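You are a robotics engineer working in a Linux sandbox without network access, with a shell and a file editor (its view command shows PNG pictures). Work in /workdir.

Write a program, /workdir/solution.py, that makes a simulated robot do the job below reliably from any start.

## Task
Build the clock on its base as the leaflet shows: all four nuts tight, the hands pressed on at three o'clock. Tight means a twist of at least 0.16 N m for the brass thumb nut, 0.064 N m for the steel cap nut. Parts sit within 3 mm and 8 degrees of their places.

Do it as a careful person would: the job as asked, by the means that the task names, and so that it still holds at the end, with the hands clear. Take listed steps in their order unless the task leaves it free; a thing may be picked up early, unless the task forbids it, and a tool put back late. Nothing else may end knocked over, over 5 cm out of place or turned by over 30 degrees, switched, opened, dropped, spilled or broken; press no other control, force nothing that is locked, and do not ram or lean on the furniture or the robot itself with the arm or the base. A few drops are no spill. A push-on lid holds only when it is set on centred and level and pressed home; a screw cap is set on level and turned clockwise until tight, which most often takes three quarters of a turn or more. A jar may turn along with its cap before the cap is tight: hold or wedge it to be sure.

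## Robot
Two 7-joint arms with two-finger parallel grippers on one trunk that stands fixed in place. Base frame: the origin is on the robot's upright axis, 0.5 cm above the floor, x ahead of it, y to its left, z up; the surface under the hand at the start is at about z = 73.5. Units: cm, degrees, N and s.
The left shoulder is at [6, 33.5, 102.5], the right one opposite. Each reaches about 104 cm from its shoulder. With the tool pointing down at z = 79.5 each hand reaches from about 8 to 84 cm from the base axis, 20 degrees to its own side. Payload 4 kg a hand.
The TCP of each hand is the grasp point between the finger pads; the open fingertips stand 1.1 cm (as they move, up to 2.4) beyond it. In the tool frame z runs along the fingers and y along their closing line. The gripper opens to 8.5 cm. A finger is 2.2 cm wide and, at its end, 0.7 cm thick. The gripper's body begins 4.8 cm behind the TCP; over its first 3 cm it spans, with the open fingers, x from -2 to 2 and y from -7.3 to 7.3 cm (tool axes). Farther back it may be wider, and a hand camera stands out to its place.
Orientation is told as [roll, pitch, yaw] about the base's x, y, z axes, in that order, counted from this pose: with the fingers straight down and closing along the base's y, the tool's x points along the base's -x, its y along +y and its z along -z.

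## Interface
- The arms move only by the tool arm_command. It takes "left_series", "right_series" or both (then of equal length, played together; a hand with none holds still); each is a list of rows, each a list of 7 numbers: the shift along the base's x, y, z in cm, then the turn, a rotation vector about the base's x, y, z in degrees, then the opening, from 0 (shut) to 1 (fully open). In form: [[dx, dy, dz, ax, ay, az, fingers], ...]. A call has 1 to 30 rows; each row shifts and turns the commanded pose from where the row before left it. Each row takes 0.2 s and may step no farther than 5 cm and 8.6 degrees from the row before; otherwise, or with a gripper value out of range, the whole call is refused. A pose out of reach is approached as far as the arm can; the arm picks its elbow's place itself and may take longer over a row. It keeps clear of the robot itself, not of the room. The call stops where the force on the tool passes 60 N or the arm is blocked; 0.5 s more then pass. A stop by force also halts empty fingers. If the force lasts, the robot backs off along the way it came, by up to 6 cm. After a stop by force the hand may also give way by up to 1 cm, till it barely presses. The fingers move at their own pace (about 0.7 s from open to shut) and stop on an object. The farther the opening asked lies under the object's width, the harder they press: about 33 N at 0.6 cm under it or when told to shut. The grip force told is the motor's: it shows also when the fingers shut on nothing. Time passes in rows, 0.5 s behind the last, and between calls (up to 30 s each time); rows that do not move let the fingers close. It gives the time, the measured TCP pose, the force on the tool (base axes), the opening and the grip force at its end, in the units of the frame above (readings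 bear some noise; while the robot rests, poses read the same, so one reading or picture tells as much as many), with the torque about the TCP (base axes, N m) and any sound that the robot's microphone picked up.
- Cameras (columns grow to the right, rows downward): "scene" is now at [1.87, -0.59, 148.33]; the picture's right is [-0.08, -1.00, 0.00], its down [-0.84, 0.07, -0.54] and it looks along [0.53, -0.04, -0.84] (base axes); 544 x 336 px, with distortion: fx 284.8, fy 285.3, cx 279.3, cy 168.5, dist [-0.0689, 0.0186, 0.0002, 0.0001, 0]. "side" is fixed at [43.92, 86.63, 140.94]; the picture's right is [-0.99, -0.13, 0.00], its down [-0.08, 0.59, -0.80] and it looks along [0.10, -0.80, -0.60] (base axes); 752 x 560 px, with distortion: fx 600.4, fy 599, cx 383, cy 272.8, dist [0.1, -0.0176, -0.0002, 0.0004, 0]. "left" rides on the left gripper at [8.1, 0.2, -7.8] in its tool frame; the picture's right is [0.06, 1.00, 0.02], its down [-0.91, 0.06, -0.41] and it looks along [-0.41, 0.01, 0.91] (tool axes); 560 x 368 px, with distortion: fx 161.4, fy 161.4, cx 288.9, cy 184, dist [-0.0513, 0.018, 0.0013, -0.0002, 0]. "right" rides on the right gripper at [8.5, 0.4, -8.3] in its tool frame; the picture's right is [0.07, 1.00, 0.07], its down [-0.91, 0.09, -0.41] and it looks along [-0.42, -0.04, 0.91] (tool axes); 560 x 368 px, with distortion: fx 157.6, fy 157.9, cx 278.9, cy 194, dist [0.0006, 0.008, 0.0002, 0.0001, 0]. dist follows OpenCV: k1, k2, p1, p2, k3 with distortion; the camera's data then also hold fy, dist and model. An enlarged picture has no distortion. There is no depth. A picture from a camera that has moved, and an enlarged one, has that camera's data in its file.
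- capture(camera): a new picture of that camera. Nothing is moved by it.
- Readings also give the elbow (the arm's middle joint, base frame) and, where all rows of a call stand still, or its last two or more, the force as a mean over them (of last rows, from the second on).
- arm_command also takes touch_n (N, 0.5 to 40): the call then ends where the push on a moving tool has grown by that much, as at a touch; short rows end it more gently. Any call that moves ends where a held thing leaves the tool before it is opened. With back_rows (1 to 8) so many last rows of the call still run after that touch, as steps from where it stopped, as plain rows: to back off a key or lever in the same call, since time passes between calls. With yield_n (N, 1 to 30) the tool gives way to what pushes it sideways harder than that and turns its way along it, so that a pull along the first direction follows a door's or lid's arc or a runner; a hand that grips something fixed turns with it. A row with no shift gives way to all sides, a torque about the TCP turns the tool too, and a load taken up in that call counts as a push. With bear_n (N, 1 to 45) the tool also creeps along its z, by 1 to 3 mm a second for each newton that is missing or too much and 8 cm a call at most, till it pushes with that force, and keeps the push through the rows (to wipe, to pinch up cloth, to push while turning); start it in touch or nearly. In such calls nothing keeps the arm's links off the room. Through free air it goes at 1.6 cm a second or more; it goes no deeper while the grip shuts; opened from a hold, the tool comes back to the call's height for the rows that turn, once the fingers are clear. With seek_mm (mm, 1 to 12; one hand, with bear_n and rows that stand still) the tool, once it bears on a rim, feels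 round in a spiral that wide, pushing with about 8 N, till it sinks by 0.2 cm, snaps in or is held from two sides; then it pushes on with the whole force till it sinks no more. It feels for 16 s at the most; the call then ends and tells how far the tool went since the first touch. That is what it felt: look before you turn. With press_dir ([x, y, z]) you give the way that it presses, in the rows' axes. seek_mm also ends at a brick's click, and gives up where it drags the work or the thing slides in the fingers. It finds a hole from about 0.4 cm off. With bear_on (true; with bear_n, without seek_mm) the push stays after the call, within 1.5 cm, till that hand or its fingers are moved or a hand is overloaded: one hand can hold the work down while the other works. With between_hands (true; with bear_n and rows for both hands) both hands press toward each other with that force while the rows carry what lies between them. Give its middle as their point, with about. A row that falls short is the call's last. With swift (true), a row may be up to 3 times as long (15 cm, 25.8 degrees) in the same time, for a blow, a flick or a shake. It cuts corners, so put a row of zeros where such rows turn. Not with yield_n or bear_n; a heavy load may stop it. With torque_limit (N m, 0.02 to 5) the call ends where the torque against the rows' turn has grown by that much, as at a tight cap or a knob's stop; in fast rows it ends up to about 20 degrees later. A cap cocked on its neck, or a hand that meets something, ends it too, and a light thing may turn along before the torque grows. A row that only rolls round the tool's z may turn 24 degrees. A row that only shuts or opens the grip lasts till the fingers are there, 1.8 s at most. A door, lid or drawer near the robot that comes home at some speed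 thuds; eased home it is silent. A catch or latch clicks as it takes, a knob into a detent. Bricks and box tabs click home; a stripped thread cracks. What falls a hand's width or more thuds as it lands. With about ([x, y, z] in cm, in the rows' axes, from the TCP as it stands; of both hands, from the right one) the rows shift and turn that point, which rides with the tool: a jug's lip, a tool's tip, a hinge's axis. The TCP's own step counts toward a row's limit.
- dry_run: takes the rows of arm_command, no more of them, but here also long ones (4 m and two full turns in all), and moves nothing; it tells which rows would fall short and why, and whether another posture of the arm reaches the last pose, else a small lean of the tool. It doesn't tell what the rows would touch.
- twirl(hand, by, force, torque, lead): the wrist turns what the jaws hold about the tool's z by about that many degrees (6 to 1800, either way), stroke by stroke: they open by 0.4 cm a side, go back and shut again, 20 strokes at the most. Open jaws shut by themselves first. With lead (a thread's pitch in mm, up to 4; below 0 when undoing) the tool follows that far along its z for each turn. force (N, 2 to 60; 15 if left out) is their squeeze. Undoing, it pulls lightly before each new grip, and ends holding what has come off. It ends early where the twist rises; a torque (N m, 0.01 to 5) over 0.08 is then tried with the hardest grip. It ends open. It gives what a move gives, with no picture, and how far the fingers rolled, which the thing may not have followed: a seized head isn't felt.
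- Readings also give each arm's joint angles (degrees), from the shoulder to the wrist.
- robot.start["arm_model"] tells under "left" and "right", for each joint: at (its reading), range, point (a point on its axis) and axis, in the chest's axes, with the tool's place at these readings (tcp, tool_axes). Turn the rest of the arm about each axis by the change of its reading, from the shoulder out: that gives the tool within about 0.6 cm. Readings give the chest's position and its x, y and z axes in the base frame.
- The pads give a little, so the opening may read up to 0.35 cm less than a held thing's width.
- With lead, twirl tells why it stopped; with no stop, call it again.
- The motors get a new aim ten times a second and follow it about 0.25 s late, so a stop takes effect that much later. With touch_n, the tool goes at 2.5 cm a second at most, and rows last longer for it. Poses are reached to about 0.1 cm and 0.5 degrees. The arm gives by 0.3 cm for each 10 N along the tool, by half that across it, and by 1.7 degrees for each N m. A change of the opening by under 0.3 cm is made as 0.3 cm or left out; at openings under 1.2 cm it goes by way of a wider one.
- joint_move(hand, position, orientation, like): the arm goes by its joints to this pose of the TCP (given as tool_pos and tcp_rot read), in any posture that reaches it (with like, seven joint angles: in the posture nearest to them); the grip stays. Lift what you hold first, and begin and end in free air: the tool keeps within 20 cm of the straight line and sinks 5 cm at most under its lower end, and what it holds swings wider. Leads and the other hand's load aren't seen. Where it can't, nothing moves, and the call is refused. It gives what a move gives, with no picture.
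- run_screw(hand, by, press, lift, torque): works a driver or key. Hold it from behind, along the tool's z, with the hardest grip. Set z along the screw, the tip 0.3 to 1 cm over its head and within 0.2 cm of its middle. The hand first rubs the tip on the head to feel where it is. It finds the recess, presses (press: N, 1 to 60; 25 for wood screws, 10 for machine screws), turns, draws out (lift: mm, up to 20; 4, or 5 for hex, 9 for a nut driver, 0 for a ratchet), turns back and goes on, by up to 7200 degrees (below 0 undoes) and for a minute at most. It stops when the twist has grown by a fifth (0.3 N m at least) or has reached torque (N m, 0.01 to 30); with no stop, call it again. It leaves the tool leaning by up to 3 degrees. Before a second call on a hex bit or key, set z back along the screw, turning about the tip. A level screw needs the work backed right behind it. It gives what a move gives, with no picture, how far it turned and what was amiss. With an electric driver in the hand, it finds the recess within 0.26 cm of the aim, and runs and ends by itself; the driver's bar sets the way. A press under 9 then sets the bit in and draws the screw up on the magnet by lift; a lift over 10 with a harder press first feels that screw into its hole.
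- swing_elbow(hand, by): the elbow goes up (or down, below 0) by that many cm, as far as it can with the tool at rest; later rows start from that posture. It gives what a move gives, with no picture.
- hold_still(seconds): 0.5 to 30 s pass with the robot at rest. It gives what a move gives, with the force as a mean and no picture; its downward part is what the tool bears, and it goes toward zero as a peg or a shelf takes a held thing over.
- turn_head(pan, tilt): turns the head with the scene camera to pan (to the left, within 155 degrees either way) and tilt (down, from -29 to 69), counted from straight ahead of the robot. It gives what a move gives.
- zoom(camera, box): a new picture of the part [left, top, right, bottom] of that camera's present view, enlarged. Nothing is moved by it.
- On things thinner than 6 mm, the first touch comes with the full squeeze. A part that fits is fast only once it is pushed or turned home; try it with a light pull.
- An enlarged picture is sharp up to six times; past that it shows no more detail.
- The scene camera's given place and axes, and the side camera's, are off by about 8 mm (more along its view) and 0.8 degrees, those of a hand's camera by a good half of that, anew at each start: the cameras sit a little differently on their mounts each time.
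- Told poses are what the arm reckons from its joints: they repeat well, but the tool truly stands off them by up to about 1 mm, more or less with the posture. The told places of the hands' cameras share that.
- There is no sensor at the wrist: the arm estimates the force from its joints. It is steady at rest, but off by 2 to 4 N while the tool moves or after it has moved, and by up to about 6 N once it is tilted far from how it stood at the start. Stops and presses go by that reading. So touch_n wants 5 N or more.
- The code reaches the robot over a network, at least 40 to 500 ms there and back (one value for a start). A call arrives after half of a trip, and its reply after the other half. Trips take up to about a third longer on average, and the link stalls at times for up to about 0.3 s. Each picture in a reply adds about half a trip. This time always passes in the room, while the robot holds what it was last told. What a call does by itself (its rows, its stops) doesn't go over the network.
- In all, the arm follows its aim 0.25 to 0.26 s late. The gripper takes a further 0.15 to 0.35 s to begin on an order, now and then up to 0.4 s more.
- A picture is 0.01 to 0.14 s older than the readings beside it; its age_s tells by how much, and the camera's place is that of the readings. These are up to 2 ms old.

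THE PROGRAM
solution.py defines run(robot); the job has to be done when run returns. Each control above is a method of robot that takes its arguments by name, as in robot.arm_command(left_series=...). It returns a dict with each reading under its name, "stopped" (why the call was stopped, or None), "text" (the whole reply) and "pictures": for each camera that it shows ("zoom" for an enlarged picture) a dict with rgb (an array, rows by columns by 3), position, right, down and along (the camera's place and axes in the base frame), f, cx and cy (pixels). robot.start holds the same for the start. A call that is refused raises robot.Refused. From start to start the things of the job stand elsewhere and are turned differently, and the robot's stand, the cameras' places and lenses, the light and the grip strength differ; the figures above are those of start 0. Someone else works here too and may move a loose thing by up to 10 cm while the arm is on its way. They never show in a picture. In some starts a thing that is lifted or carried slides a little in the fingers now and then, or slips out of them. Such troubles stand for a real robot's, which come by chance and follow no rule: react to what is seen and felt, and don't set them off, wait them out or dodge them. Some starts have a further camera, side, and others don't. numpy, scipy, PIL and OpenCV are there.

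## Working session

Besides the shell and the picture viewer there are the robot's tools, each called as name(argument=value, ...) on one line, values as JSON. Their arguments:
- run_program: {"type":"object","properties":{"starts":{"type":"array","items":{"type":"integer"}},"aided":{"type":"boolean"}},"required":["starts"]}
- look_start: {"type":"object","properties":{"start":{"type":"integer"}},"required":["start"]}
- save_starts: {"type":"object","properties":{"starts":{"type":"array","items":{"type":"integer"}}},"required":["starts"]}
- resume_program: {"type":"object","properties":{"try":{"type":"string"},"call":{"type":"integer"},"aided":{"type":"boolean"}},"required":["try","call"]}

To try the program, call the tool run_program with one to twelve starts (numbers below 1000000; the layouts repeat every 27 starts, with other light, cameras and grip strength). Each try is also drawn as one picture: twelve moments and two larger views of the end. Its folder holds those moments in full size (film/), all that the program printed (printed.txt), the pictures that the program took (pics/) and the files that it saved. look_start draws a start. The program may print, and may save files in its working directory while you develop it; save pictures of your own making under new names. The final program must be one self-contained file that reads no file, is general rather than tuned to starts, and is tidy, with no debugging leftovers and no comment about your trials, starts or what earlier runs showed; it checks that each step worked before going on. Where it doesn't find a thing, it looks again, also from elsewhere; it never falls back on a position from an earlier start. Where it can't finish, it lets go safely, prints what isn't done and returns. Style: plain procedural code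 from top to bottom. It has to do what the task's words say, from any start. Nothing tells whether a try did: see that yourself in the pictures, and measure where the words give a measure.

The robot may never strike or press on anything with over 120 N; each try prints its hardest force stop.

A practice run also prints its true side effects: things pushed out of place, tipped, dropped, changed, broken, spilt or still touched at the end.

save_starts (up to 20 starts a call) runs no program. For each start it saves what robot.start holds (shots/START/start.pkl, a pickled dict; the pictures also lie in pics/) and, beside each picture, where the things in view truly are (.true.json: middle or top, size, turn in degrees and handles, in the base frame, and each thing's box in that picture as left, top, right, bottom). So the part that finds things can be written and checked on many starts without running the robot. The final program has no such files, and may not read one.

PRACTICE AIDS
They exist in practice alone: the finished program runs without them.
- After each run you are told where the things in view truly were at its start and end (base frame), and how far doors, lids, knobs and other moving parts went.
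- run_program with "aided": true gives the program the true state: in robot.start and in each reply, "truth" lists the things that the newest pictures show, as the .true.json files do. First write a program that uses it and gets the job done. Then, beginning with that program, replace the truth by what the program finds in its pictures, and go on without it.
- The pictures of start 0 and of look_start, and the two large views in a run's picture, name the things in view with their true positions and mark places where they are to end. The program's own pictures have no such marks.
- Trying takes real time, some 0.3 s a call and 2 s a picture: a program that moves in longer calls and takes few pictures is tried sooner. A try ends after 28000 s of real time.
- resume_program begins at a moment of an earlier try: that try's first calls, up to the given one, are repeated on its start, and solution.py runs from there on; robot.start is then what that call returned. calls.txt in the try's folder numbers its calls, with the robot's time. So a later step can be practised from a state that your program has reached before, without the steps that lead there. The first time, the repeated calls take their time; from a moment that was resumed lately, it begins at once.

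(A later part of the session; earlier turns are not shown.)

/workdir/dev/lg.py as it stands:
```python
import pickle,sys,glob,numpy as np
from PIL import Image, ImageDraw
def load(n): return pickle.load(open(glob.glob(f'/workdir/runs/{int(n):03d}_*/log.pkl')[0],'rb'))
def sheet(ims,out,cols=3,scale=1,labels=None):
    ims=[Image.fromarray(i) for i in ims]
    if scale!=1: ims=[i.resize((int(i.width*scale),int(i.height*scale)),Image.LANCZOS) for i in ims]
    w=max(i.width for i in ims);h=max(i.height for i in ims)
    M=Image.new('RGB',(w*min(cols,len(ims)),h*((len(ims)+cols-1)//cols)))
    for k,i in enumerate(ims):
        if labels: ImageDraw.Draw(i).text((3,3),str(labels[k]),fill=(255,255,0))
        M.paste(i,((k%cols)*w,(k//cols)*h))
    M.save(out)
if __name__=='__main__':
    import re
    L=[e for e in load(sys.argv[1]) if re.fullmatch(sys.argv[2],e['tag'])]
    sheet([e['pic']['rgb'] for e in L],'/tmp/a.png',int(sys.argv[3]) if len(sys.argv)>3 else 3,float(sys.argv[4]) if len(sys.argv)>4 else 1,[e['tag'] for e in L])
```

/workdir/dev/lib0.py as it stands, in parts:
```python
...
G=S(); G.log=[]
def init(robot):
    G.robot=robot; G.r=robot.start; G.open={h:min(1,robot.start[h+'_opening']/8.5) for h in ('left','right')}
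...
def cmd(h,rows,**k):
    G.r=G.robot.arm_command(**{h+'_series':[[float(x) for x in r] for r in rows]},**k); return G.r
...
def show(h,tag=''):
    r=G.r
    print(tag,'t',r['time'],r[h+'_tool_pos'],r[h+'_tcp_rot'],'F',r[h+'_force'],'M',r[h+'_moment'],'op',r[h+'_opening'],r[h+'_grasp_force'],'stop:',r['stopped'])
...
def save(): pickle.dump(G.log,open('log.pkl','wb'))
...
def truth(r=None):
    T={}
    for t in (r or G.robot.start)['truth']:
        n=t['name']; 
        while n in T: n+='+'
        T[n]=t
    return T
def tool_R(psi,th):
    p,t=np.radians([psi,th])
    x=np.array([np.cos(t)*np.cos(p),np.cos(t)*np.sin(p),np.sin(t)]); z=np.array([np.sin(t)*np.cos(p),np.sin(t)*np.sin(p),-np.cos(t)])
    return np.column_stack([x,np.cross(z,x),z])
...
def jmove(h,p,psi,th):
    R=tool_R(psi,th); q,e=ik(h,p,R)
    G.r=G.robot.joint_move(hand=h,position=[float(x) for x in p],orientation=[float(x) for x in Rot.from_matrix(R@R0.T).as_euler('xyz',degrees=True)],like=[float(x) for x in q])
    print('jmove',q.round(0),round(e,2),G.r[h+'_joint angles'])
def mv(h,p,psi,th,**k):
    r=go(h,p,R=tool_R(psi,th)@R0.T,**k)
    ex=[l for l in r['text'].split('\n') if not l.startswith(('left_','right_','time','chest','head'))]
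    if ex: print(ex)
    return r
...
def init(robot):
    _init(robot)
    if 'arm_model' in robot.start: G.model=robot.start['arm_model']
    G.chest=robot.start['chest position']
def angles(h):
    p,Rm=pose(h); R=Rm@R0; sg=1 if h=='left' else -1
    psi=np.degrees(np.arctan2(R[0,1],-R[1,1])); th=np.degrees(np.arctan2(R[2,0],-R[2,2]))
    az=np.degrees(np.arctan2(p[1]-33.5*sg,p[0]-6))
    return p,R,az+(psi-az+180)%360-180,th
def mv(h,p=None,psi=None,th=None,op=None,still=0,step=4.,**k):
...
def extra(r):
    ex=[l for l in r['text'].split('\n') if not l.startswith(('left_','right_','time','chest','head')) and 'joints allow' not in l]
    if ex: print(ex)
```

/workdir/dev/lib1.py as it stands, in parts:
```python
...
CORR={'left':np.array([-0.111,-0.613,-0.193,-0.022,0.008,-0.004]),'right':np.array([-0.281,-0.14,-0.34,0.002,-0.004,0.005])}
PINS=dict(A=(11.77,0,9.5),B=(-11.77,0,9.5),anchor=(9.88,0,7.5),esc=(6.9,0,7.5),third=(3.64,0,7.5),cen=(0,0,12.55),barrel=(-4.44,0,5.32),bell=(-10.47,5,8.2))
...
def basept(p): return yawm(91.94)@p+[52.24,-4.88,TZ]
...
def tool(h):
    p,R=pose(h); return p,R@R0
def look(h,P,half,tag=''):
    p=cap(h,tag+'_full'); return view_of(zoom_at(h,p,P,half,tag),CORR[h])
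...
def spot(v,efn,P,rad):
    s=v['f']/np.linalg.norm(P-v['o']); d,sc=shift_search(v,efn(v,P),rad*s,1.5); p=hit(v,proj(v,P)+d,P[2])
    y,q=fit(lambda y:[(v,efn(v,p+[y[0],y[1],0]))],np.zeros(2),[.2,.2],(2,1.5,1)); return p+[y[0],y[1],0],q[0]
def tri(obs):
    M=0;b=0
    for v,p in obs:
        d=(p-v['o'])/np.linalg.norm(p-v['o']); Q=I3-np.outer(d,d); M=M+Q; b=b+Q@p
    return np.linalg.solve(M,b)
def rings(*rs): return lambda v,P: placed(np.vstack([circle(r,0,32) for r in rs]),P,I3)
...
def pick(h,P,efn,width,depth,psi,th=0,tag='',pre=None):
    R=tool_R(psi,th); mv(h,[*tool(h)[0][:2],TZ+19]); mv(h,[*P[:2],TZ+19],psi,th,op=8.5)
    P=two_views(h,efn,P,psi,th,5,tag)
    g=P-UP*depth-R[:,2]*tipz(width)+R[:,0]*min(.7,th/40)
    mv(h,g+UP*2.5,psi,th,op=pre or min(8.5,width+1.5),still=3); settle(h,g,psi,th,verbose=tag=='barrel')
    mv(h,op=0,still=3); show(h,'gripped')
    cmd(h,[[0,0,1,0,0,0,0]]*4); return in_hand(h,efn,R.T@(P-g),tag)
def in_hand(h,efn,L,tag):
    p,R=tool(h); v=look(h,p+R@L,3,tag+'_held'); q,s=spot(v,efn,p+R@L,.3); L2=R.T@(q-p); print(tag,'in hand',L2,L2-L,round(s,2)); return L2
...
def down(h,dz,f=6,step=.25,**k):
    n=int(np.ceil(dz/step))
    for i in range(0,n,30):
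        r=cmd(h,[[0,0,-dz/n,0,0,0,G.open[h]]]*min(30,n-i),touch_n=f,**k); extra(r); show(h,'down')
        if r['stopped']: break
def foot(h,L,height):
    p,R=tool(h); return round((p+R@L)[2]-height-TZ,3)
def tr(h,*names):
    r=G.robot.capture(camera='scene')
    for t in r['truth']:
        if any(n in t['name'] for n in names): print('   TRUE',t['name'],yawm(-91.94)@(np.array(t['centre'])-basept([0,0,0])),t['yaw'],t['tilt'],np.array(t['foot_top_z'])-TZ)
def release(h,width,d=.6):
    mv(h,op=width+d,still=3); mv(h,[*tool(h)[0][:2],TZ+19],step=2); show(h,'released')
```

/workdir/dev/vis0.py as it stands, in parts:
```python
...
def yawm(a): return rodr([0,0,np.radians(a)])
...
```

```bash
cd /workdir
cat >> dev/lib1.py <<'E'
def shift(h,d,step=4.,**k):
    n=int(max(1,np.ceil(np.linalg.norm(d)/step))); r=cmd(h,[[*(np.array(d)/n),0,0,0,G.open[h]]]*n,**k); extra(r); return r
def settle(h,p,psi,th,n=4,verbose=False,L=np.zeros(3)):
    mv(h,p-tool_R(psi,th)@L,psi,th)
    for i in range(n):
        q,R=tool(h); e=p-q-R@L
        if verbose: print('   settle',e)
        if np.hypot(*e[:2])<.025 and abs(e[2])<.06: break
        cmd(h,[[e[0],e[1],e[2]+.3,0,0,0,G.open[h]],[0,0,-.3,0,0,0,G.open[h]]])
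def over(h,L,efn,pin,height,psi,th=0,tag=''):
    P=basept(PINS[pin]); R=tool_R(psi,th); zc=TZ+16.5+height
    mv(h,[*tool(h)[0][:2],zc]); back=-tool_R(psi,0)[:,0]*4; obs=[]
    for off in (4,-3):
        mv(h,np.r_[P[:2],zc]+back+R[:,1]*off,psi,th); v=look(h,P,2.5,tag+'_pin'); p,q=spot(v,pin_edges,P,.25); obs.append((v,p))
    Q=tri(obs); print(tag,'pin',Q-P,round(q,2))
    mv(h,[*(Q-R@L)[:2],zc],psi,th); mv(h,Q+UP*(height+.5)-R@L,psi,th); L=in_hand(h,efn,L,tag)
    settle(h,Q+UP*(height+.2),psi,th,verbose=True,L=L); show(h,'over'); return Q,L
E
cat > dev/e6.py <<'E'
TZ=73.53; CORR['right']=np.array([0.202,0.498,-0.416,0,-0.002,-0.001])
def run(robot):
    init(robot); T=truth()
    top=lambda n: np.array([*T[n]['centre'][:2],T[n]['foot_top_z'][1]])
    jmove('right',[45,-35,104],20,0); jmove('left',[45,45,104],0,0); h='right'
    L=pick(h,top('brass bridge'),rings(.335),2.2,.65,102,tag='bridge')
    Q,L=over(h,L,rings(.335),'cen',.5,91.94,tag='bridge')
    down(h,foot(h,L,.5)-7.55+.3,f=8); print('foot',foot(h,L,.5)); look(h,Q,4,'bridge_down')
    release(h,2.2); tr(h,'bridge','base')
    L=pick(h,top('brass thumb nut'),rings(.335,1.1),2.25,.9,0,tag='nut')
    Q,L=over(h,L,rings(.335,1.1),'B',1.1,92,tag='nut')
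    down(h,2,f=6); print('foot',foot(h,L,1.1)); look(h,Q,3,'nut_down'); tr(h,'nut')
    for i in range(4):
        G.r=robot.twirl(hand=h,by=360,force=15,lead=1.0,torque=.22); extra(G.r); show(h,'twirl'); tr(h,'nut','base'); look(h,Q,3,'nut_down')
    release(h,2.3)
    L=pick(h,top('brass thumb nut+'),rings(.335,1.1),2.25,.9,-30,tag='nut')
    Q,L=over(h,L,rings(.335,1.1),'A',1.1,160,tag='nut')
    down(h,2,f=6); print('foot',foot(h,L,1.1)); look(h,Q,3,'nut_down'); tr(h,'nut')
    save()
E
cat dev/lib0.py dev/vis0.py dev/lib1.py dev/e6.py > solution.py
```

```text
(no output)
```

run_program(starts=[0], aided=true)

```text
start 0: the program ran to its end; ended at 281 s after 131 calls; force stops 0; side effects: ck nut1 is still touched; picture: runs/009_start0/film.png
truly, at the start (base frame, cm): clock base middle [52.3, -4.9, 79.8], turned 92.0 degrees; spring barrel middle [47.5, 21.1, 74.5], turned -146.0 degrees; centre wheel middle [62.6, 44.2, 75.5], turned 162.0 degrees; copper third wheel middle [74.1, 34.2, 74.9], turned 156.0 degrees; steel escape wheel middle [40.1, 20.3, 74.7], turned 160.0 degrees; black anchor middle [35.0, 13.1, 74.3], turned 121.0 degrees; brass bridge middle [37.7, -13.6, 75.0], turned 102.0 degrees; clock bell middle [44.5, 42.0, 74.6], turned -99.0 degrees; small hour wheel middle [28.2, -22.8, 74.3], turned -80.0 degrees; dial ring middle [61.9, -35.7, 74.3], turned -105.0 degrees; brass thumb nut middle [44.5, -23.4, 74.1], turned -113.0 degrees; brass thumb nut middle [51.8, -28.8, 74.1], turned -22.0 degrees; brass thumb nut middle [43.0, -38.5, 74.1], turned -46.0 degrees; short hour hand middle [66.0, -51.1, 74.0], turned -35.0 degrees; long minute hand middle [33.9, -40.2, 74.0], turned 64.0 degrees; steel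 cap nut middle [42.8, 29.6, 74.2], turned 51.0 degrees
truly, at the end (base frame, cm): clock base middle [52.3, -4.9, 79.8], turned 92.0 degrees; spring barrel middle [47.5, 21.1, 74.5], turned -146.0 degrees; centre wheel middle [62.6, 44.2, 75.5], turned 162.0 degrees; copper third wheel middle [74.1, 34.2, 74.9], turned 156.0 degrees; steel escape wheel middle [40.1, 20.3, 74.7], turned 160.0 degrees; black anchor middle [35.0, 13.1, 74.3], turned 121.0 degrees; brass bridge middle [52.3, -4.9, 81.4], turned 92.0 degrees; clock bell middle [44.5, 42.0, 74.6], turned -99.0 degrees; small hour wheel middle [28.2, -22.8, 74.3], turned -80.0 degrees; dial ring middle [61.9, -35.7, 74.3], turned -105.0 degrees; brass thumb nut middle [52.7, -16.7, 82.4], turned -21.0 degrees; brass thumb nut middle [51.8, 6.9, 82.8], turned 170.0 degrees; brass thumb nut middle [43.0, -38.5, 74.1], turned -46.0 degrees; short hour hand middle [66.0, -51.1, 74.0], turned -35.0 degrees; long minute hand middle [33.9, -40.2, 74.0], turned 64.0 degrees; steel cap nut middle [42.8, 29.6, 74.2], turned 51.0 degrees
 None
   TRUE clock base [-0.022 -0.059  6.27 ] 92.0 0 [-0.03 12.57]
   TRUE brass thumb nut [-11.829  -0.06    8.97 ] -21.0 0 [8.37 9.47]
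   TRUE brass thumb nut [-23.891   1.25    0.57 ] -22.0 0 [-0.03  1.07]
   TRUE brass thumb nut [-33.288  10.373   0.57 ] -46.0 0 [-0.03  1.07]
   TRUE long minute hand [-34.679  19.525   0.47 ] 64.0 0 [-0.03  0.87]
   TRUE steel cap nut [34.78   8.267  0.67 ] 51.0 0 [-0.03  1.37]
['fingers rolled: 360.0', 'strokes: 4']
twirl t 229.5 [52.66, -16.67, 84.73] [-0.5, -0.2, 91.5] F [-1.7, -0.6, -1.7] M [-0.02, -0.14, -0.07] op 3.25 0.0 stop: None
   TRUE clock base [-0.022 -0.059  6.27 ] 92.0 0 [-0.03 12.57]
   TRUE brass thumb nut [-11.829  -0.06    8.87 ] -21.0 0 [8.27 9.37]
   TRUE brass thumb nut [-23.891   1.25    0.57 ] -22.0 0 [-0.03  1.07]
   TRUE brass thumb nut [-33.288  10.373   0.57 ] -46.0 0 [-0.03  1.07]
   TRUE long minute hand [-34.679  19.525   0.47 ] 64.0 0 [-0.03  0.87]
   TRUE steel cap nut [34.78   8.267  0.67 ] 51.0 0 [-0.03  1.37]
released t 234.6 [52.64, -16.69, 92.51] [-0.1, -0.2, 91.1] F [-2.0, -1.2, 1.1] M [0.08, -0.25, -0.12] op 2.97 0.1 stop: None
nut seen [-0.014 -0.009 -0.037] 0.83
gripped t 251.4 [51.81, -28.79, 76.13] [0.2, -0.1, 149.9] F [-0.8, -1.2, 0.2] M [0.08, -0.09, 0.14] op 2.27 33.1 stop: None
nut in hand [ 0.017 -0.003  1.521] [ 0.017 -0.003 -0.   ] 0.73
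nut pin [-0.012  0.036  0.035] 0.75
nut in hand [-0.036 -0.013  1.521] [-0.053 -0.01  -0.   ] 0.81
   settle [ 0.041  0.009 -0.024]
   settle [ 0.041  0.009 -0.044]
   settle [-0.069  0.049  0.026]
   settle [ 0.071 -0.011 -0.034]
over t 277.1 [51.85, 6.96, 85.83] [-0.2, 0.0, -19.9] F [-1.1, 0.1, -0.9] M [-0.12, -0.14, 0.16] op 2.27 33.3 stop: None
["stopped in row 7 (right hand): the force on the tool changed by as much as was asked; the commanded pose now lies on the row's line, as far along as the tool got"]
down t 279.5 [51.83, 6.95, 84.81] [-0.2, 0.0, -19.9] F [-0.6, -0.7, 0.1] M [0.04, -0.04, 0.24] op 2.27 32.8 stop: stopped in row 7 (right hand): the force on the tool changed by as much as was asked; the commanded pose now lies on the row's line, as far along as the tool got
foot 8.659
   TRUE brass thumb nut [-11.829  -0.06    8.87 ] -21.0 0 [8.27 9.37]
   TRUE brass thumb nut [11.788  0.041  9.27 ] 170.0 0 [8.67 9.77]
   TRUE brass thumb nut [-33.288  10.373   0.57 ] -46.0 0 [-0.03  1.07]
   TRUE long minute hand [-34.679  19.525   0.47 ] 64.0 0 [-0.03  0.87]
   TRUE steel cap nut [34.78   8.267  0.67 ] 51.0 0 [-0.03  1.37]
```

```bash
cd /workdir; cat > dev/pr.sh <<'E'
#!/bin/bash
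cat /workdir/runs/$(printf %03d $1)_*/printed.txt | sed -e "s/: the force on the tool changed by as much.*/ TOUCH/" | cut -c1-${2:-330}
E
chmod +x dev/pr.sh; dev/pr.sh 9 | grep -v "nut \[ *-[23]"| head -42
```

```text
jmove [-50.  25. -68.  92.  24.  79.  -1.] 0.0 [-47.9, 23.4, -64.1, 92.4, 21.3, 77.9, 1.2]
jmove [-54.  22. -52.  90.  17.  77.   0.] 0.0 [-51.8, 20.6, -48.2, 89.7, 15.6, 76.6, 2.0]
bridge seen [-0.059  0.05   0.204] 0.37
gripped t 35.7 [37.67, -13.53, 77.23] [0.0, 0.0, -78.0] F [-0.6, -1.3, 1.1] M [-0.08, -0.11, 0.07] op 2.21 32.9 stop: None
bridge in hand [ 0.081 -0.054  1.773] [ 0.081 -0.054 -0.   ] 0.43
bridge pin [-0.023 -0.007 -0.014] 0.71
bridge in hand [ 0.05  -0.031  1.773] [-0.031  0.024 -0.   ] 0.46
   settle [ 0.087 -0.036 -0.031]
   settle [-0.014  0.16  -0.061]
   settle [ 0.019 -0.11   0.099]
   settle [-0.034  0.08  -0.041]
over t 56.9 [52.26, -4.86, 88.51] [0.0, 0.2, -88.2] F [-0.3, -0.5, -2.1] M [0.31, -0.13, 0.17] op 2.21 32.6 stop: None
["stopped in row 7 (right hand) TOUCH
down t 59.1 [52.28, -4.87, 87.59] [0.0, 0.1, -88.2] F [-0.5, 0.3, -1.5] M [0.09, -0.15, 0.22] op 2.21 32.3 stop: stopped in row 7 (right hand) TOUCH
foot 11.787
released t 63.7 [52.19, -4.86, 92.53] [0.1, 0.2, -88.2] F [-1.0, -0.6, 0.6] M [0.09, -0.14, -0.03] op 2.77 0.0 stop: None
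   TRUE clock base [-0.022 -0.059  6.27 ] 92.0 0 [-0.03 12.57]
   TRUE brass bridge [-0.022 -0.059  7.87 ] 92.0 0 [7.57 8.07]
nut seen [0.028 0.039 0.054] 0.83
gripped t 79.0 [44.54, -23.34, 76.21] [0.1, -0.2, -179.8] F [0.7, 0.3, 0.7] M [-0.2, 0.05, 0.23] op 2.13 32.8 stop: None
nut in hand [ 0.011 -0.02   1.521] [ 0.011 -0.02  -0.   ] 0.7
nut pin [ 0.009 -0.035 -0.008] 0.71
nut in hand [-0.091  0.007  1.521] [-0.102  0.027 -0.   ] 0.73
   settle [-0.13   0.052 -0.027]
   settle [0.083 0.032 0.023]
   settle [-0.05   0.032  0.023]
   settle [ 0.063 -0.028  0.003]
over t 100.7 [52.68, -16.66, 85.8] [-0.1, 0.0, -88.0] F [-1.7, -0.7, -0.1] M [0.06, -0.13, 0.09] op 2.13 32.5 stop: None
["stopped in row 5 (right hand) TOUCH
down t 102.7 [52.68, -16.64, 84.87] [-0.1, 0.0, -88.0] F [-1.9, -0.5, 1.4] M [-0.06, -0.2, 0.24] op 2.13 32.9 stop: stopped in row 5 (right hand) TOUCH
foot 8.719
   TRUE brass thumb nut [-11.829  -0.06    9.27 ] -21.0 0 [8.67 9.77]
   TRUE long minute hand [-34.679  19.525   0.47 ] 64.0 0 [-0.03  0.87]
   TRUE steel cap nut [34.78   8.267  0.67 ] 51.0 0 [-0.03  1.37]
['fingers rolled: 360.0', 'strokes: 3']
twirl t 127.2 [52.67, -16.6, 84.8] [-0.1, 0.0, 91.9] F [0.0, 0.0, 1.0] M [-0.02, 0.04, 0.04] op 3.25 0.1 stop: None
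   TRUE clock base [-0.022 -0.059  6.27 ] 92.0 0 [-0.03 12.57]
   TRUE brass thumb nut [-11.829  -0.06    9.17 ] -21.0 0 [8.57 9.67]
   TRUE long minute hand [-34.679  19.525   0.47 ] 64.0 0 [-0.03  0.87]
   TRUE steel cap nut [34.78   8.267  0.67 ] 51.0 0 [-0.03  1.37]
['fingers rolled: 360.0', 'strokes: 4']
twirl t 161.7 [52.66, -16.65, 84.78] [-0.2, -0.3, 91.7] F [-1.4, 1.4, 0.8] M [-0.26, -0.03, 0.07] op 3.25 0.1 stop: None
```

```bash
cd /workdir; python3 - <<'E'
import sys; sys.path.insert(0,'dev')
from lg import *; from scipy.spatial.transform import Rotation as Rot
for e in load(9):
    if 'full' in e['tag'] or 'held' not in e['tag']: continue
    r=e['read']; R=Rot.from_euler('xyz',r['right_tcp_rot'],degrees=True).as_matrix()@np.diag([-1,1,-1])
    print(e['tag'],(R.T@(e['pic']['position']-r['right_tool_pos'])).round(3))
E
cat >> dev/lib1.py <<'E'
def tr(h,*names):
    r=G.robot.capture(camera='scene')
    for t in r['truth']:
        p=yawm(-91.94)@(np.array(t['centre'])-basept([0,0,0]))
        if any(n in t['name'] for n in names) and np.hypot(*p[:2])<16: print('   TRUE',t['name'],p.round(2),t['yaw'],t['tilt'],np.array(t['foot_top_z'])-TZ)
def show(h,tag=''):
    r=G.r
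    print(tag,r[h+'_tool_pos'],r[h+'_tcp_rot'],'F',r[h+'_force'],'M',r[h+'_moment'],'op',r[h+'_opening'],r[h+'_grasp_force'])
E
cat > dev/e7.py <<'E'
TZ=73.53; CORR['right']=np.array([0.202,0.498,-0.416,0,-0.002,-0.001])
def run(robot):
    G.robot=robot; G.r=robot.hold_still(seconds=.5); G.open={'left':1,'right':0}; h='right'; t=time.time()
    for i in range(13):
        r=cmd(h,[[0,0,-.1*20/360,0,0,-20,0]]*10,torque_limit=.25); extra(r); show(h,f'stroke{i}')
        if i>9 or r['stopped']: tr(h,'thumb','base')
        mv(h,op=3,still=0); cmd(h,[[0,0,0,0,0,20,3/8.5]]*int((160-angles(h)[2])/20+.5)); cmd(h,[[0]*7])
    print(time.time()-t); release(h,2.3)
    P=basept(PINS['B']); mv(h,[*P[:2],TZ+19],92,0); settle(h,np.r_[P[:2],84.65],92,0); t=time.time()
    G.r=robot.twirl(hand=h,by=1800,force=15,lead=1.0,torque=.22); extra(G.r); show(h,'twirl'); tr(h,'thumb','base'); print(time.time()-t)
    for tq in (.3,.45,.7):
        G.r=robot.twirl(hand=h,by=180,force=15,lead=1.0,torque=tq); extra(G.r); show(h,'twirl'); tr(h,'thumb','base')
E
cat dev/lib0.py dev/vis0.py dev/lib1.py dev/e7.py > solution.py
```

```text
bridge_held [ 8.555  0.217 -8.25 ]
bridge_held [ 8.512  0.246 -8.265]
nut_held [ 8.461  0.224 -8.199]
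nut_held [ 8.455  0.285 -8.331]
nut_held [ 8.517  0.264 -8.234]
nut_held [ 8.517  0.263 -8.294]
```

resume_program(try="009_start0", call=131, aided=true)

```text
start 0: the program crashed; ended at 417 s after 55 calls; force stops 0; side effects: none; picture: runs/010_start0/film.png
truly, at the start (base frame, cm): clock base middle [52.3, -4.9, 79.8], turned 92.0 degrees; spring barrel middle [47.5, 21.1, 74.5], turned -146.0 degrees; centre wheel middle [62.6, 44.2, 75.5], turned 162.0 degrees; copper third wheel middle [74.1, 34.2, 74.9], turned 156.0 degrees; steel escape wheel middle [40.1, 20.3, 74.7], turned 160.0 degrees; black anchor middle [35.0, 13.1, 74.3], turned 121.0 degrees; brass bridge middle [37.7, -13.6, 75.0], turned 102.0 degrees; clock bell middle [44.5, 42.0, 74.6], turned -99.0 degrees; small hour wheel middle [28.2, -22.8, 74.3], turned -80.0 degrees; dial ring middle [61.9, -35.7, 74.3], turned -105.0 degrees; brass thumb nut middle [44.5, -23.4, 74.1], turned -113.0 degrees; brass thumb nut middle [51.8, -28.8, 74.1], turned -22.0 degrees; brass thumb nut middle [43.0, -38.5, 74.1], turned -46.0 degrees; short hour hand middle [66.0, -51.1, 74.0], turned -35.0 degrees; long minute hand middle [33.9, -40.2, 74.0], turned 64.0 degrees; steel cap nut middle [42.8, 29.6, 74.2], turned 51.0 degrees
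truly, at the end (base frame, cm): clock base middle [52.3, -4.9, 79.8], turned 92.0 degrees; spring barrel middle [47.5, 21.1, 74.5], turned -146.0 degrees; centre wheel middle [62.6, 44.2, 75.5], turned 162.0 degrees; copper third wheel middle [74.1, 34.2, 74.9], turned 156.0 degrees; steel escape wheel middle [40.1, 20.3, 74.7], turned 160.0 degrees; black anchor middle [35.0, 13.1, 74.3], turned 121.0 degrees; brass bridge middle [52.3, -5.0, 81.4], turned 92.0 degrees; clock bell middle [44.5, 42.0, 74.6], turned -99.0 degrees; small hour wheel middle [28.2, -22.8, 74.3], turned -80.0 degrees; dial ring middle [61.9, -35.7, 74.3], turned -105.0 degrees; brass thumb nut middle [52.7, -16.7, 82.4], turned -21.0 degrees; brass thumb nut middle [51.9, 6.9, 82.2], turned 149.0 degrees; brass thumb nut middle [43.0, -38.5, 74.1], turned -46.0 degrees; short hour hand middle [66.0, -51.1, 74.0], turned -35.0 degrees; long minute hand middle [33.9, -40.2, 74.0], turned 64.0 degrees; steel cap nut middle [42.8, 29.6, 74.2], turned 51.0 degrees
1] op 2.13 32.8
stroke7 [51.77, 7.01, 84.02] [-0.1, -0.2, 139.7] F [-5.5, -4.8, 2.2] M [0.06, 0.02, 0.15] op 2.27 33.5
stroke8 [51.84, 6.94, 84.06] [0.0, -0.1, 139.6] F [-4.2, -4.5, 2.5] M [-0.01, 0.15, 0.16] op 2.13 32.4
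stroke9 [51.85, 6.95, 84.03] [0.0, 0.0, 139.8] F [-4.8, -3.5, 3.7] M [0.15, -0.16, -0.06] op 2.27 32.7
['stopped in row 10 (right hand): the torque grew by the amount asked; the commanded pose is now the measured one']
stroke10 [51.8, 6.96, 84.06] [0.2, -0.3, 173.6] F [1.1, 0.8, 0.4] M [0.03, 0.1, -0.06] op 2.13 31.9
   TRUE clock base [-0.02 -0.06  6.27] 92.0 0 [-0.03 12.57]
   TRUE brass thumb nut [-11.83  -0.06   8.87] -21.0 0 [8.27 9.37]
   TRUE brass thumb nut [11.78 -0.06  8.67] 151.0 0 [8.07 9.17]
['stopped in row 2 (right hand): the torque grew by the amount asked; the commanded pose is now the measured one']
stroke11 [51.78, 6.99, 84.02] [0.0, -0.1, -52.9] F [-1.8, -1.1, 0.8] M [0.06, -0.24, -0.05] op 2.13 32.6
   TRUE clock base [-0.02 -0.06  6.27] 92.0 0 [-0.03 12.57]
   TRUE brass thumb nut [-11.83  -0.06   8.87] -21.0 0 [8.27 9.37]
   TRUE brass thumb nut [11.78 -0.06  8.67] 150.0 0 [8.07 9.17]
['stopped in row 1 (right hand): the torque grew by the amount asked; the commanded pose is now the measured one']
stroke12 [51.72, 6.97, 84.01] [-0.2, -0.1, -13.0] F [-1.2, -1.1, -0.6] M [-0.05, -0.03, 0.05] op 2.21 33.3
   TRUE clock base [-0.02 -0.06  6.27] 92.0 0 [-0.03 12.57]
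   TRUE brass thumb nut [-11.83  -0.06   8.87] -21.0 0 [8.27 9.37]
   TRUE brass thumb nut [11.78 -0.06  8.67] 149.0 0 [8.07 9.17]
Traceback (most recent call last):
  File "solution.py", line 295, in run
    mv(h,op=3,still=0); cmd(h,[[0,0,0,0,0,20,3/8.5]]*int((160-angles(h)[2])/20+.5)); cmd(h,[[0]*7])
                        ~~~^^^^^^^^^^^^^^^^^^^^^^^^^^^^^^^^^^^^^^^^^^^^^^^^^^^^^^^^
  File "solution.py", line 14, in cmd
    G.r=G.robot.arm_command(**{h+'_series':[[float(x) for x in r] for r in rows]},**k); return G.r
        ~~~~~~~~~~~~~~~~~~~^^^^^^^^^^^^^^^^^^^^^^^^^^^^^^^^^^^^^^^^^^^^^^^^^^^^^^^^^^^
Refused: the rows must be a list of 1 to 30 entries
```

```bash
cd /workdir; dev/pr.sh 10 400 | head -50
```

```text
stroke0 [51.87, 6.92, 84.77] [-0.2, 0.2, 139.7] F [0.5, -4.7, 3.3] M [0.25, -0.03, 0.09] op 2.13 32.6
stroke1 [51.8, 6.96, 84.69] [-0.2, -0.3, 139.9] F [-2.9, -0.7, 1.8] M [-0.24, -0.26, 0.07] op 2.27 32.5
stroke2 [51.82, 6.98, 84.49] [0.1, -0.3, 139.6] F [-5.6, -4.4, 1.9] M [0.18, -0.01, 0.02] op 2.13 32.5
stroke3 [51.78, 7.0, 84.44] [0.0, 0.0, 140.0] F [-4.7, -3.6, 0.3] M [0.18, 0.2, -0.03] op 2.27 32.5
stroke4 [51.79, 6.99, 84.29] [0.0, -0.1, 139.6] F [-6.8, -4.1, 1.3] M [0.18, 0.15, 0.08] op 2.13 33.0
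stroke5 [51.81, 6.96, 84.23] [0.1, -0.2, 139.6] F [-5.4, -4.4, 1.1] M [0.02, 0.22, 0.01] op 2.27 33.0
stroke6 [51.8, 6.98, 84.04] [0.0, -0.1, 139.6] F [-5.0, -6.4, -0.5] M [0.49, -0.21, 0.11] op 2.13 32.8
stroke7 [51.77, 7.01, 84.02] [-0.1, -0.2, 139.7] F [-5.5, -4.8, 2.2] M [0.06, 0.02, 0.15] op 2.27 33.5
stroke8 [51.84, 6.94, 84.06] [0.0, -0.1, 139.6] F [-4.2, -4.5, 2.5] M [-0.01, 0.15, 0.16] op 2.13 32.4
stroke9 [51.85, 6.95, 84.03] [0.0, 0.0, 139.8] F [-4.8, -3.5, 3.7] M [0.15, -0.16, -0.06] op 2.27 32.7
['stopped in row 10 (right hand): the torque grew by the amount asked; the commanded pose is now the measured one']
stroke10 [51.8, 6.96, 84.06] [0.2, -0.3, 173.6] F [1.1, 0.8, 0.4] M [0.03, 0.1, -0.06] op 2.13 31.9
   TRUE clock base [-0.02 -0.06  6.27] 92.0 0 [-0.03 12.57]
   TRUE brass thumb nut [-11.83  -0.06   8.87] -21.0 0 [8.27 9.37]
   TRUE brass thumb nut [11.78 -0.06  8.67] 151.0 0 [8.07 9.17]
['stopped in row 2 (right hand): the torque grew by the amount asked; the commanded pose is now the measured one']
stroke11 [51.78, 6.99, 84.02] [0.0, -0.1, -52.9] F [-1.8, -1.1, 0.8] M [0.06, -0.24, -0.05] op 2.13 32.6
   TRUE clock base [-0.02 -0.06  6.27] 92.0 0 [-0.03 12.57]
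   TRUE brass thumb nut [-11.83  -0.06   8.87] -21.0 0 [8.27 9.37]
   TRUE brass thumb nut [11.78 -0.06  8.67] 150.0 0 [8.07 9.17]
['stopped in row 1 (right hand): the torque grew by the amount asked; the commanded pose is now the measured one']
stroke12 [51.72, 6.97, 84.01] [-0.2, -0.1, -13.0] F [-1.2, -1.1, -0.6] M [-0.05, -0.03, 0.05] op 2.21 33.3
   TRUE clock base [-0.02 -0.06  6.27] 92.0 0 [-0.03 12.57]
   TRUE brass thumb nut [-11.83  -0.06   8.87] -21.0 0 [8.27 9.37]
   TRUE brass thumb nut [11.78 -0.06  8.67] 149.0 0 [8.07 9.17]
Traceback (most recent call last):
  File "solution.py", line 295, in run
    mv(h,op=3,still=0); cmd(h,[[0,0,0,0,0,20,3/8.5]]*int((160-angles(h)[2])/20+.5)); cmd(h,[[0]*7])
                        ~~~^^^^^^^^^^^^^^^^^^^^^^^^^^^^^^^^^^^^^^^^^^^^^^^^^^^^^^^^
  File "solution.py", line 14, in cmd
    G.r=G.robot.arm_command(**{h+'_series':[[float(x) for x in r] for r in rows]},**k); return G.r
        ~~~~~~~~~~~~~~~~~~~^^^^^^^^^^^^^^^^^^^^^^^^^^^^^^^^^^^^^^^^^^^^^^^^^^^^^^^^^^^
Refused: the rows must be a list of 1 to 30 entries
```

```bash
cd /workdir
cat >> dev/lib1.py <<'E'
_mv=mv
def mv(h,p=None,psi=None,th=None,op=None,still=1,**k): return _mv(h,p,psi,th,op,still,**k)
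def arc(h,C,deg,dz=0,step=8.3,**k):
    p,R=tool(h); n=int(np.ceil(abs(deg)/step)); rows=[]; r=p-C; r[2]=0
    for i in range(n):
        r2=yawm(deg/n)@r; rows.append([*(r2-r)[:2],dz/n,0,0,deg/n,G.open[h]]); r=r2
    r=cmd(h,rows,**k); extra(r); return r
def jaws(h,op):
    G.open[h]=op/8.5; r=cmd(h,[[0]*6+[op/8.5]]); extra(r)
E
cat > dev/e8.py <<'E'
TZ=73.53; CORR['right']=np.array([0.202,0.498,-0.416,0,-0.002,-0.001])
def run(robot):
    G.robot=robot; G.r=robot.hold_still(seconds=.5); G.open={'left':1,'right':0}; h='right'; t=time.time()
    release(h,2.3)
    P=basept(PINS['B']); th=30; mv(h,[*P[:2],TZ+19],80,th); L=np.array([-.6,0,2.42]); z=TZ+8.27+.45
    for i in range(11):
        settle(h,np.r_[P[:2],z-i*.03],80,th,L=L,n=1); jaws(h,0); show(h,'grip')
        r=arc(h,P,-110,-.03,torque_limit=.25,**(dict(swift=True,step=16) if i in (2,3,4,5) else {})); show(h,f'stroke{i} {r["time"]}')
        if i>5 or r['stopped']: tr(h,'thumb')
        jaws(h,3); arc(h,P,80-angles(h)[2]+.01,swift=True,step=20)
    jaws(h,0)
    for i in range(3): arc(h,P,-25); show(h,'force'); tr(h,'thumb','base')
    release(h,2.3); print(time.time()-t)
    L=pick(h,np.array([28.2,-22.8,TZ+1.6]),rings(.34,.7),1.5,.9,60,tag='hw')
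    Q,L=over(h,L,rings(.34,.7),'cen',1.6,60,tag='hw'); down(h,5,f=10); print('foot',foot(h,L,1.6)); release(h,1.5); tr(h,'hour')
    for c,yaw,off,psi,to,seat in (([66.0,-51.1],-35,2.13,-35,91.94,9.65),([33.9,-40.2],154,3.2,-26,1.94,10.55)):
        P=np.r_[c,TZ+.9]-yawm(yaw)@[off,0,0]
        L=pick(h,P,rings(.335,.72),1.5,.7,psi,tag='hand')
        Q,L=over(h,L,rings(.335,.72),'cen',.9,to,tag='hand'); 
        for f in (8,10,10,10): down(h,3.2 if f==8 else .6,f=f,step=.15); print('foot',foot(h,L,.9),seat); tr(h,'hand')
        look(h,Q,3,'hand_down'); shift(h,[0,0,.8],step=.1,touch_n=8); show(h,'pull'); tr(h,'hand')
        release(h,1.5); tr(h,'hand')
    save()
E
cat dev/lib0.py dev/vis0.py dev/lib1.py dev/e8.py > solution.py
```

```text
(no output)
```

resume_program(try="009_start0", call=131, aided=true)

```text
start 0: the program ran to its end; ended at 611 s after 213 calls; force stops 0; side effects: none; picture: runs/011_start0/film.png
truly, at the start (base frame, cm): clock base middle [52.3, -4.9, 79.8], turned 92.0 degrees; spring barrel middle [47.5, 21.1, 74.5], turned -146.0 degrees; centre wheel middle [62.6, 44.2, 75.5], turned 162.0 degrees; copper third wheel middle [74.1, 34.2, 74.9], turned 156.0 degrees; steel escape wheel middle [40.1, 20.3, 74.7], turned 160.0 degrees; black anchor middle [35.0, 13.1, 74.3], turned 121.0 degrees; brass bridge middle [37.7, -13.6, 75.0], turned 102.0 degrees; clock bell middle [44.5, 42.0, 74.6], turned -99.0 degrees; small hour wheel middle [28.2, -22.8, 74.3], turned -80.0 degrees; dial ring middle [61.9, -35.7, 74.3], turned -105.0 degrees; brass thumb nut middle [44.5, -23.4, 74.1], turned -113.0 degrees; brass thumb nut middle [51.8, -28.8, 74.1], turned -22.0 degrees; brass thumb nut middle [43.0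, -38.5, 74.1], turned -46.0 degrees; short hour hand middle [66.0, -51.1, 74.0], turned -35.0 degrees; long minute hand middle [33.9, -40.2, 74.0], turned 64.0 degrees; steel cap nut middle [42.8, 29.6, 74.2], turned 51.0 degrees
truly, at the end (base frame, cm): clock base middle [52.1, -5.0, 79.8], turned 91.0 degrees; spring barrel middle [47.5, 21.1, 74.5], turned -146.0 degrees; centre wheel middle [62.6, 44.2, 75.5], turned 162.0 degrees; copper third wheel middle [74.1, 34.2, 74.9], turned 156.0 degrees; steel escape wheel middle [40.1, 20.3, 74.7], turned 160.0 degrees; black anchor middle [35.0, 13.1, 74.3], turned 121.0 degrees; brass bridge middle [52.1, -5.0, 81.4], turned 91.0 degrees; clock bell middle [44.5, 42.0, 74.6], turned -99.0 degrees; small hour wheel middle [52.1, -5.0, 82.4], turned -81.0 degrees; dial ring middle [61.9, -35.7, 74.3], turned -105.0 degrees; brass thumb nut middle [52.4, -16.8, 82.2], turned -38.0 degrees; brass thumb nut middle [51.8, 6.8, 82.8], turned 169.0 degrees; brass thumb nut middle [43.0, -38.5, 74.1], turned -46.0 degrees; short hour hand middle [52.1, -2.9, 83.7], turned 92.0 degrees; long minute hand middle [48.9, -5.2, 84.6], turned 93.0 degrees; steel cap nut middle [42.8, 29.6, 74.2], turned 51.0 degrees
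6  0.062 0.046]
   settle [-0.063 -0.008 -0.044]
   settle [-0.013 -0.048 -0.024]
over [52.21, -5.02, 88.91] [0.0, 0.0, -177.7] F [-1.8, -1.8, -0.9] M [0.04, -0.21, 0.0] op 1.48 32.8
["stopped in row 18 (right hand): the force on the tool changed by as much as was asked; the commanded pose now lies on the row's line, as far along as the tool got"]
down [52.17, -4.97, 86.85] [0.0, 0.0, -177.7] F [-1.2, -0.6, 0.6] M [-0.13, 0.01, 0.17] op 1.48 32.6
foot 10.674 10.55
   TRUE short hour hand [ 1.98  0.07 10.17] 92.0 0 [ 9.77 10.67]
   TRUE long minute hand [-0.21  3.35 11.27] 93.0 0 [10.77 11.77]
['heard: snap', "stopped in row 4 (right hand): the force on the tool changed by as much as was asked; the commanded pose now lies on the row's line, as far along as the tool got"]
down [52.14, -4.98, 86.73] [-0.1, 0.0, -177.7] F [-1.3, -1.2, 0.4] M [-0.07, 0.0, 0.16] op 1.48 32.8
foot 10.554 10.55
   TRUE short hour hand [ 1.98  0.07 10.17] 92.0 0 [ 9.77 10.67]
   TRUE long minute hand [-0.21  3.35 11.07] 93.0 0 [10.67 11.57]
["stopped in row 4 (right hand): the force on the tool changed by as much as was asked; the commanded pose now lies on the row's line, as far along as the tool got"]
down [52.15, -4.99, 86.73] [-0.1, 0.0, -177.7] F [-1.4, -1.1, 0.2] M [-0.05, 0.04, 0.17] op 1.48 33.2
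foot 10.554 10.55
   TRUE short hour hand [ 1.98  0.07 10.17] 92.0 0 [ 9.77 10.67]
   TRUE long minute hand [-0.21  3.35 11.07] 93.0 0 [10.67 11.57]
["stopped in row 4 (right hand): the force on the tool changed by as much as was asked; the commanded pose now lies on the row's line, as far along as the tool got"]
down [52.15, -4.99, 86.73] [-0.2, -0.1, -177.7] F [-1.4, -1.2, 0.7] M [0.02, 0.05, 0.16] op 1.48 33.3
foot 10.554 10.55
   TRUE short hour hand [ 1.98  0.07 10.17] 92.0 0 [ 9.77 10.67]
   TRUE long minute hand [-0.21  3.35 11.07] 93.0 0 [10.67 11.57]
["stopped in row 6 (right hand): the force on the tool changed by as much as was asked; the commanded pose now lies on the row's line, as far along as the tool got"]
pull [52.14, -4.99, 86.72] [-0.2, -0.1, -177.7] F [-3.1, -1.2, -1.4] M [0.01, 0.09, 0.17] op 1.48 32.7
   TRUE short hour hand [ 1.98  0.07 10.17] 92.0 0 [ 9.77 10.67]
   TRUE long minute hand [-0.21  3.35 11.07] 93.0 0 [10.67 11.57]
released [52.23, -5.05, 92.52] [0.4, 0.3, -177.7] F [-0.3, -0.4, 0.4] M [-0.07, 0.1, -0.14] op 2.07 0.0
   TRUE short hour hand [ 1.98  0.07 10.17] 92.0 0 [ 9.77 10.67]
   TRUE long minute hand [-0.21  3.35 11.07] 93.0 0 [10.67 11.57]
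```

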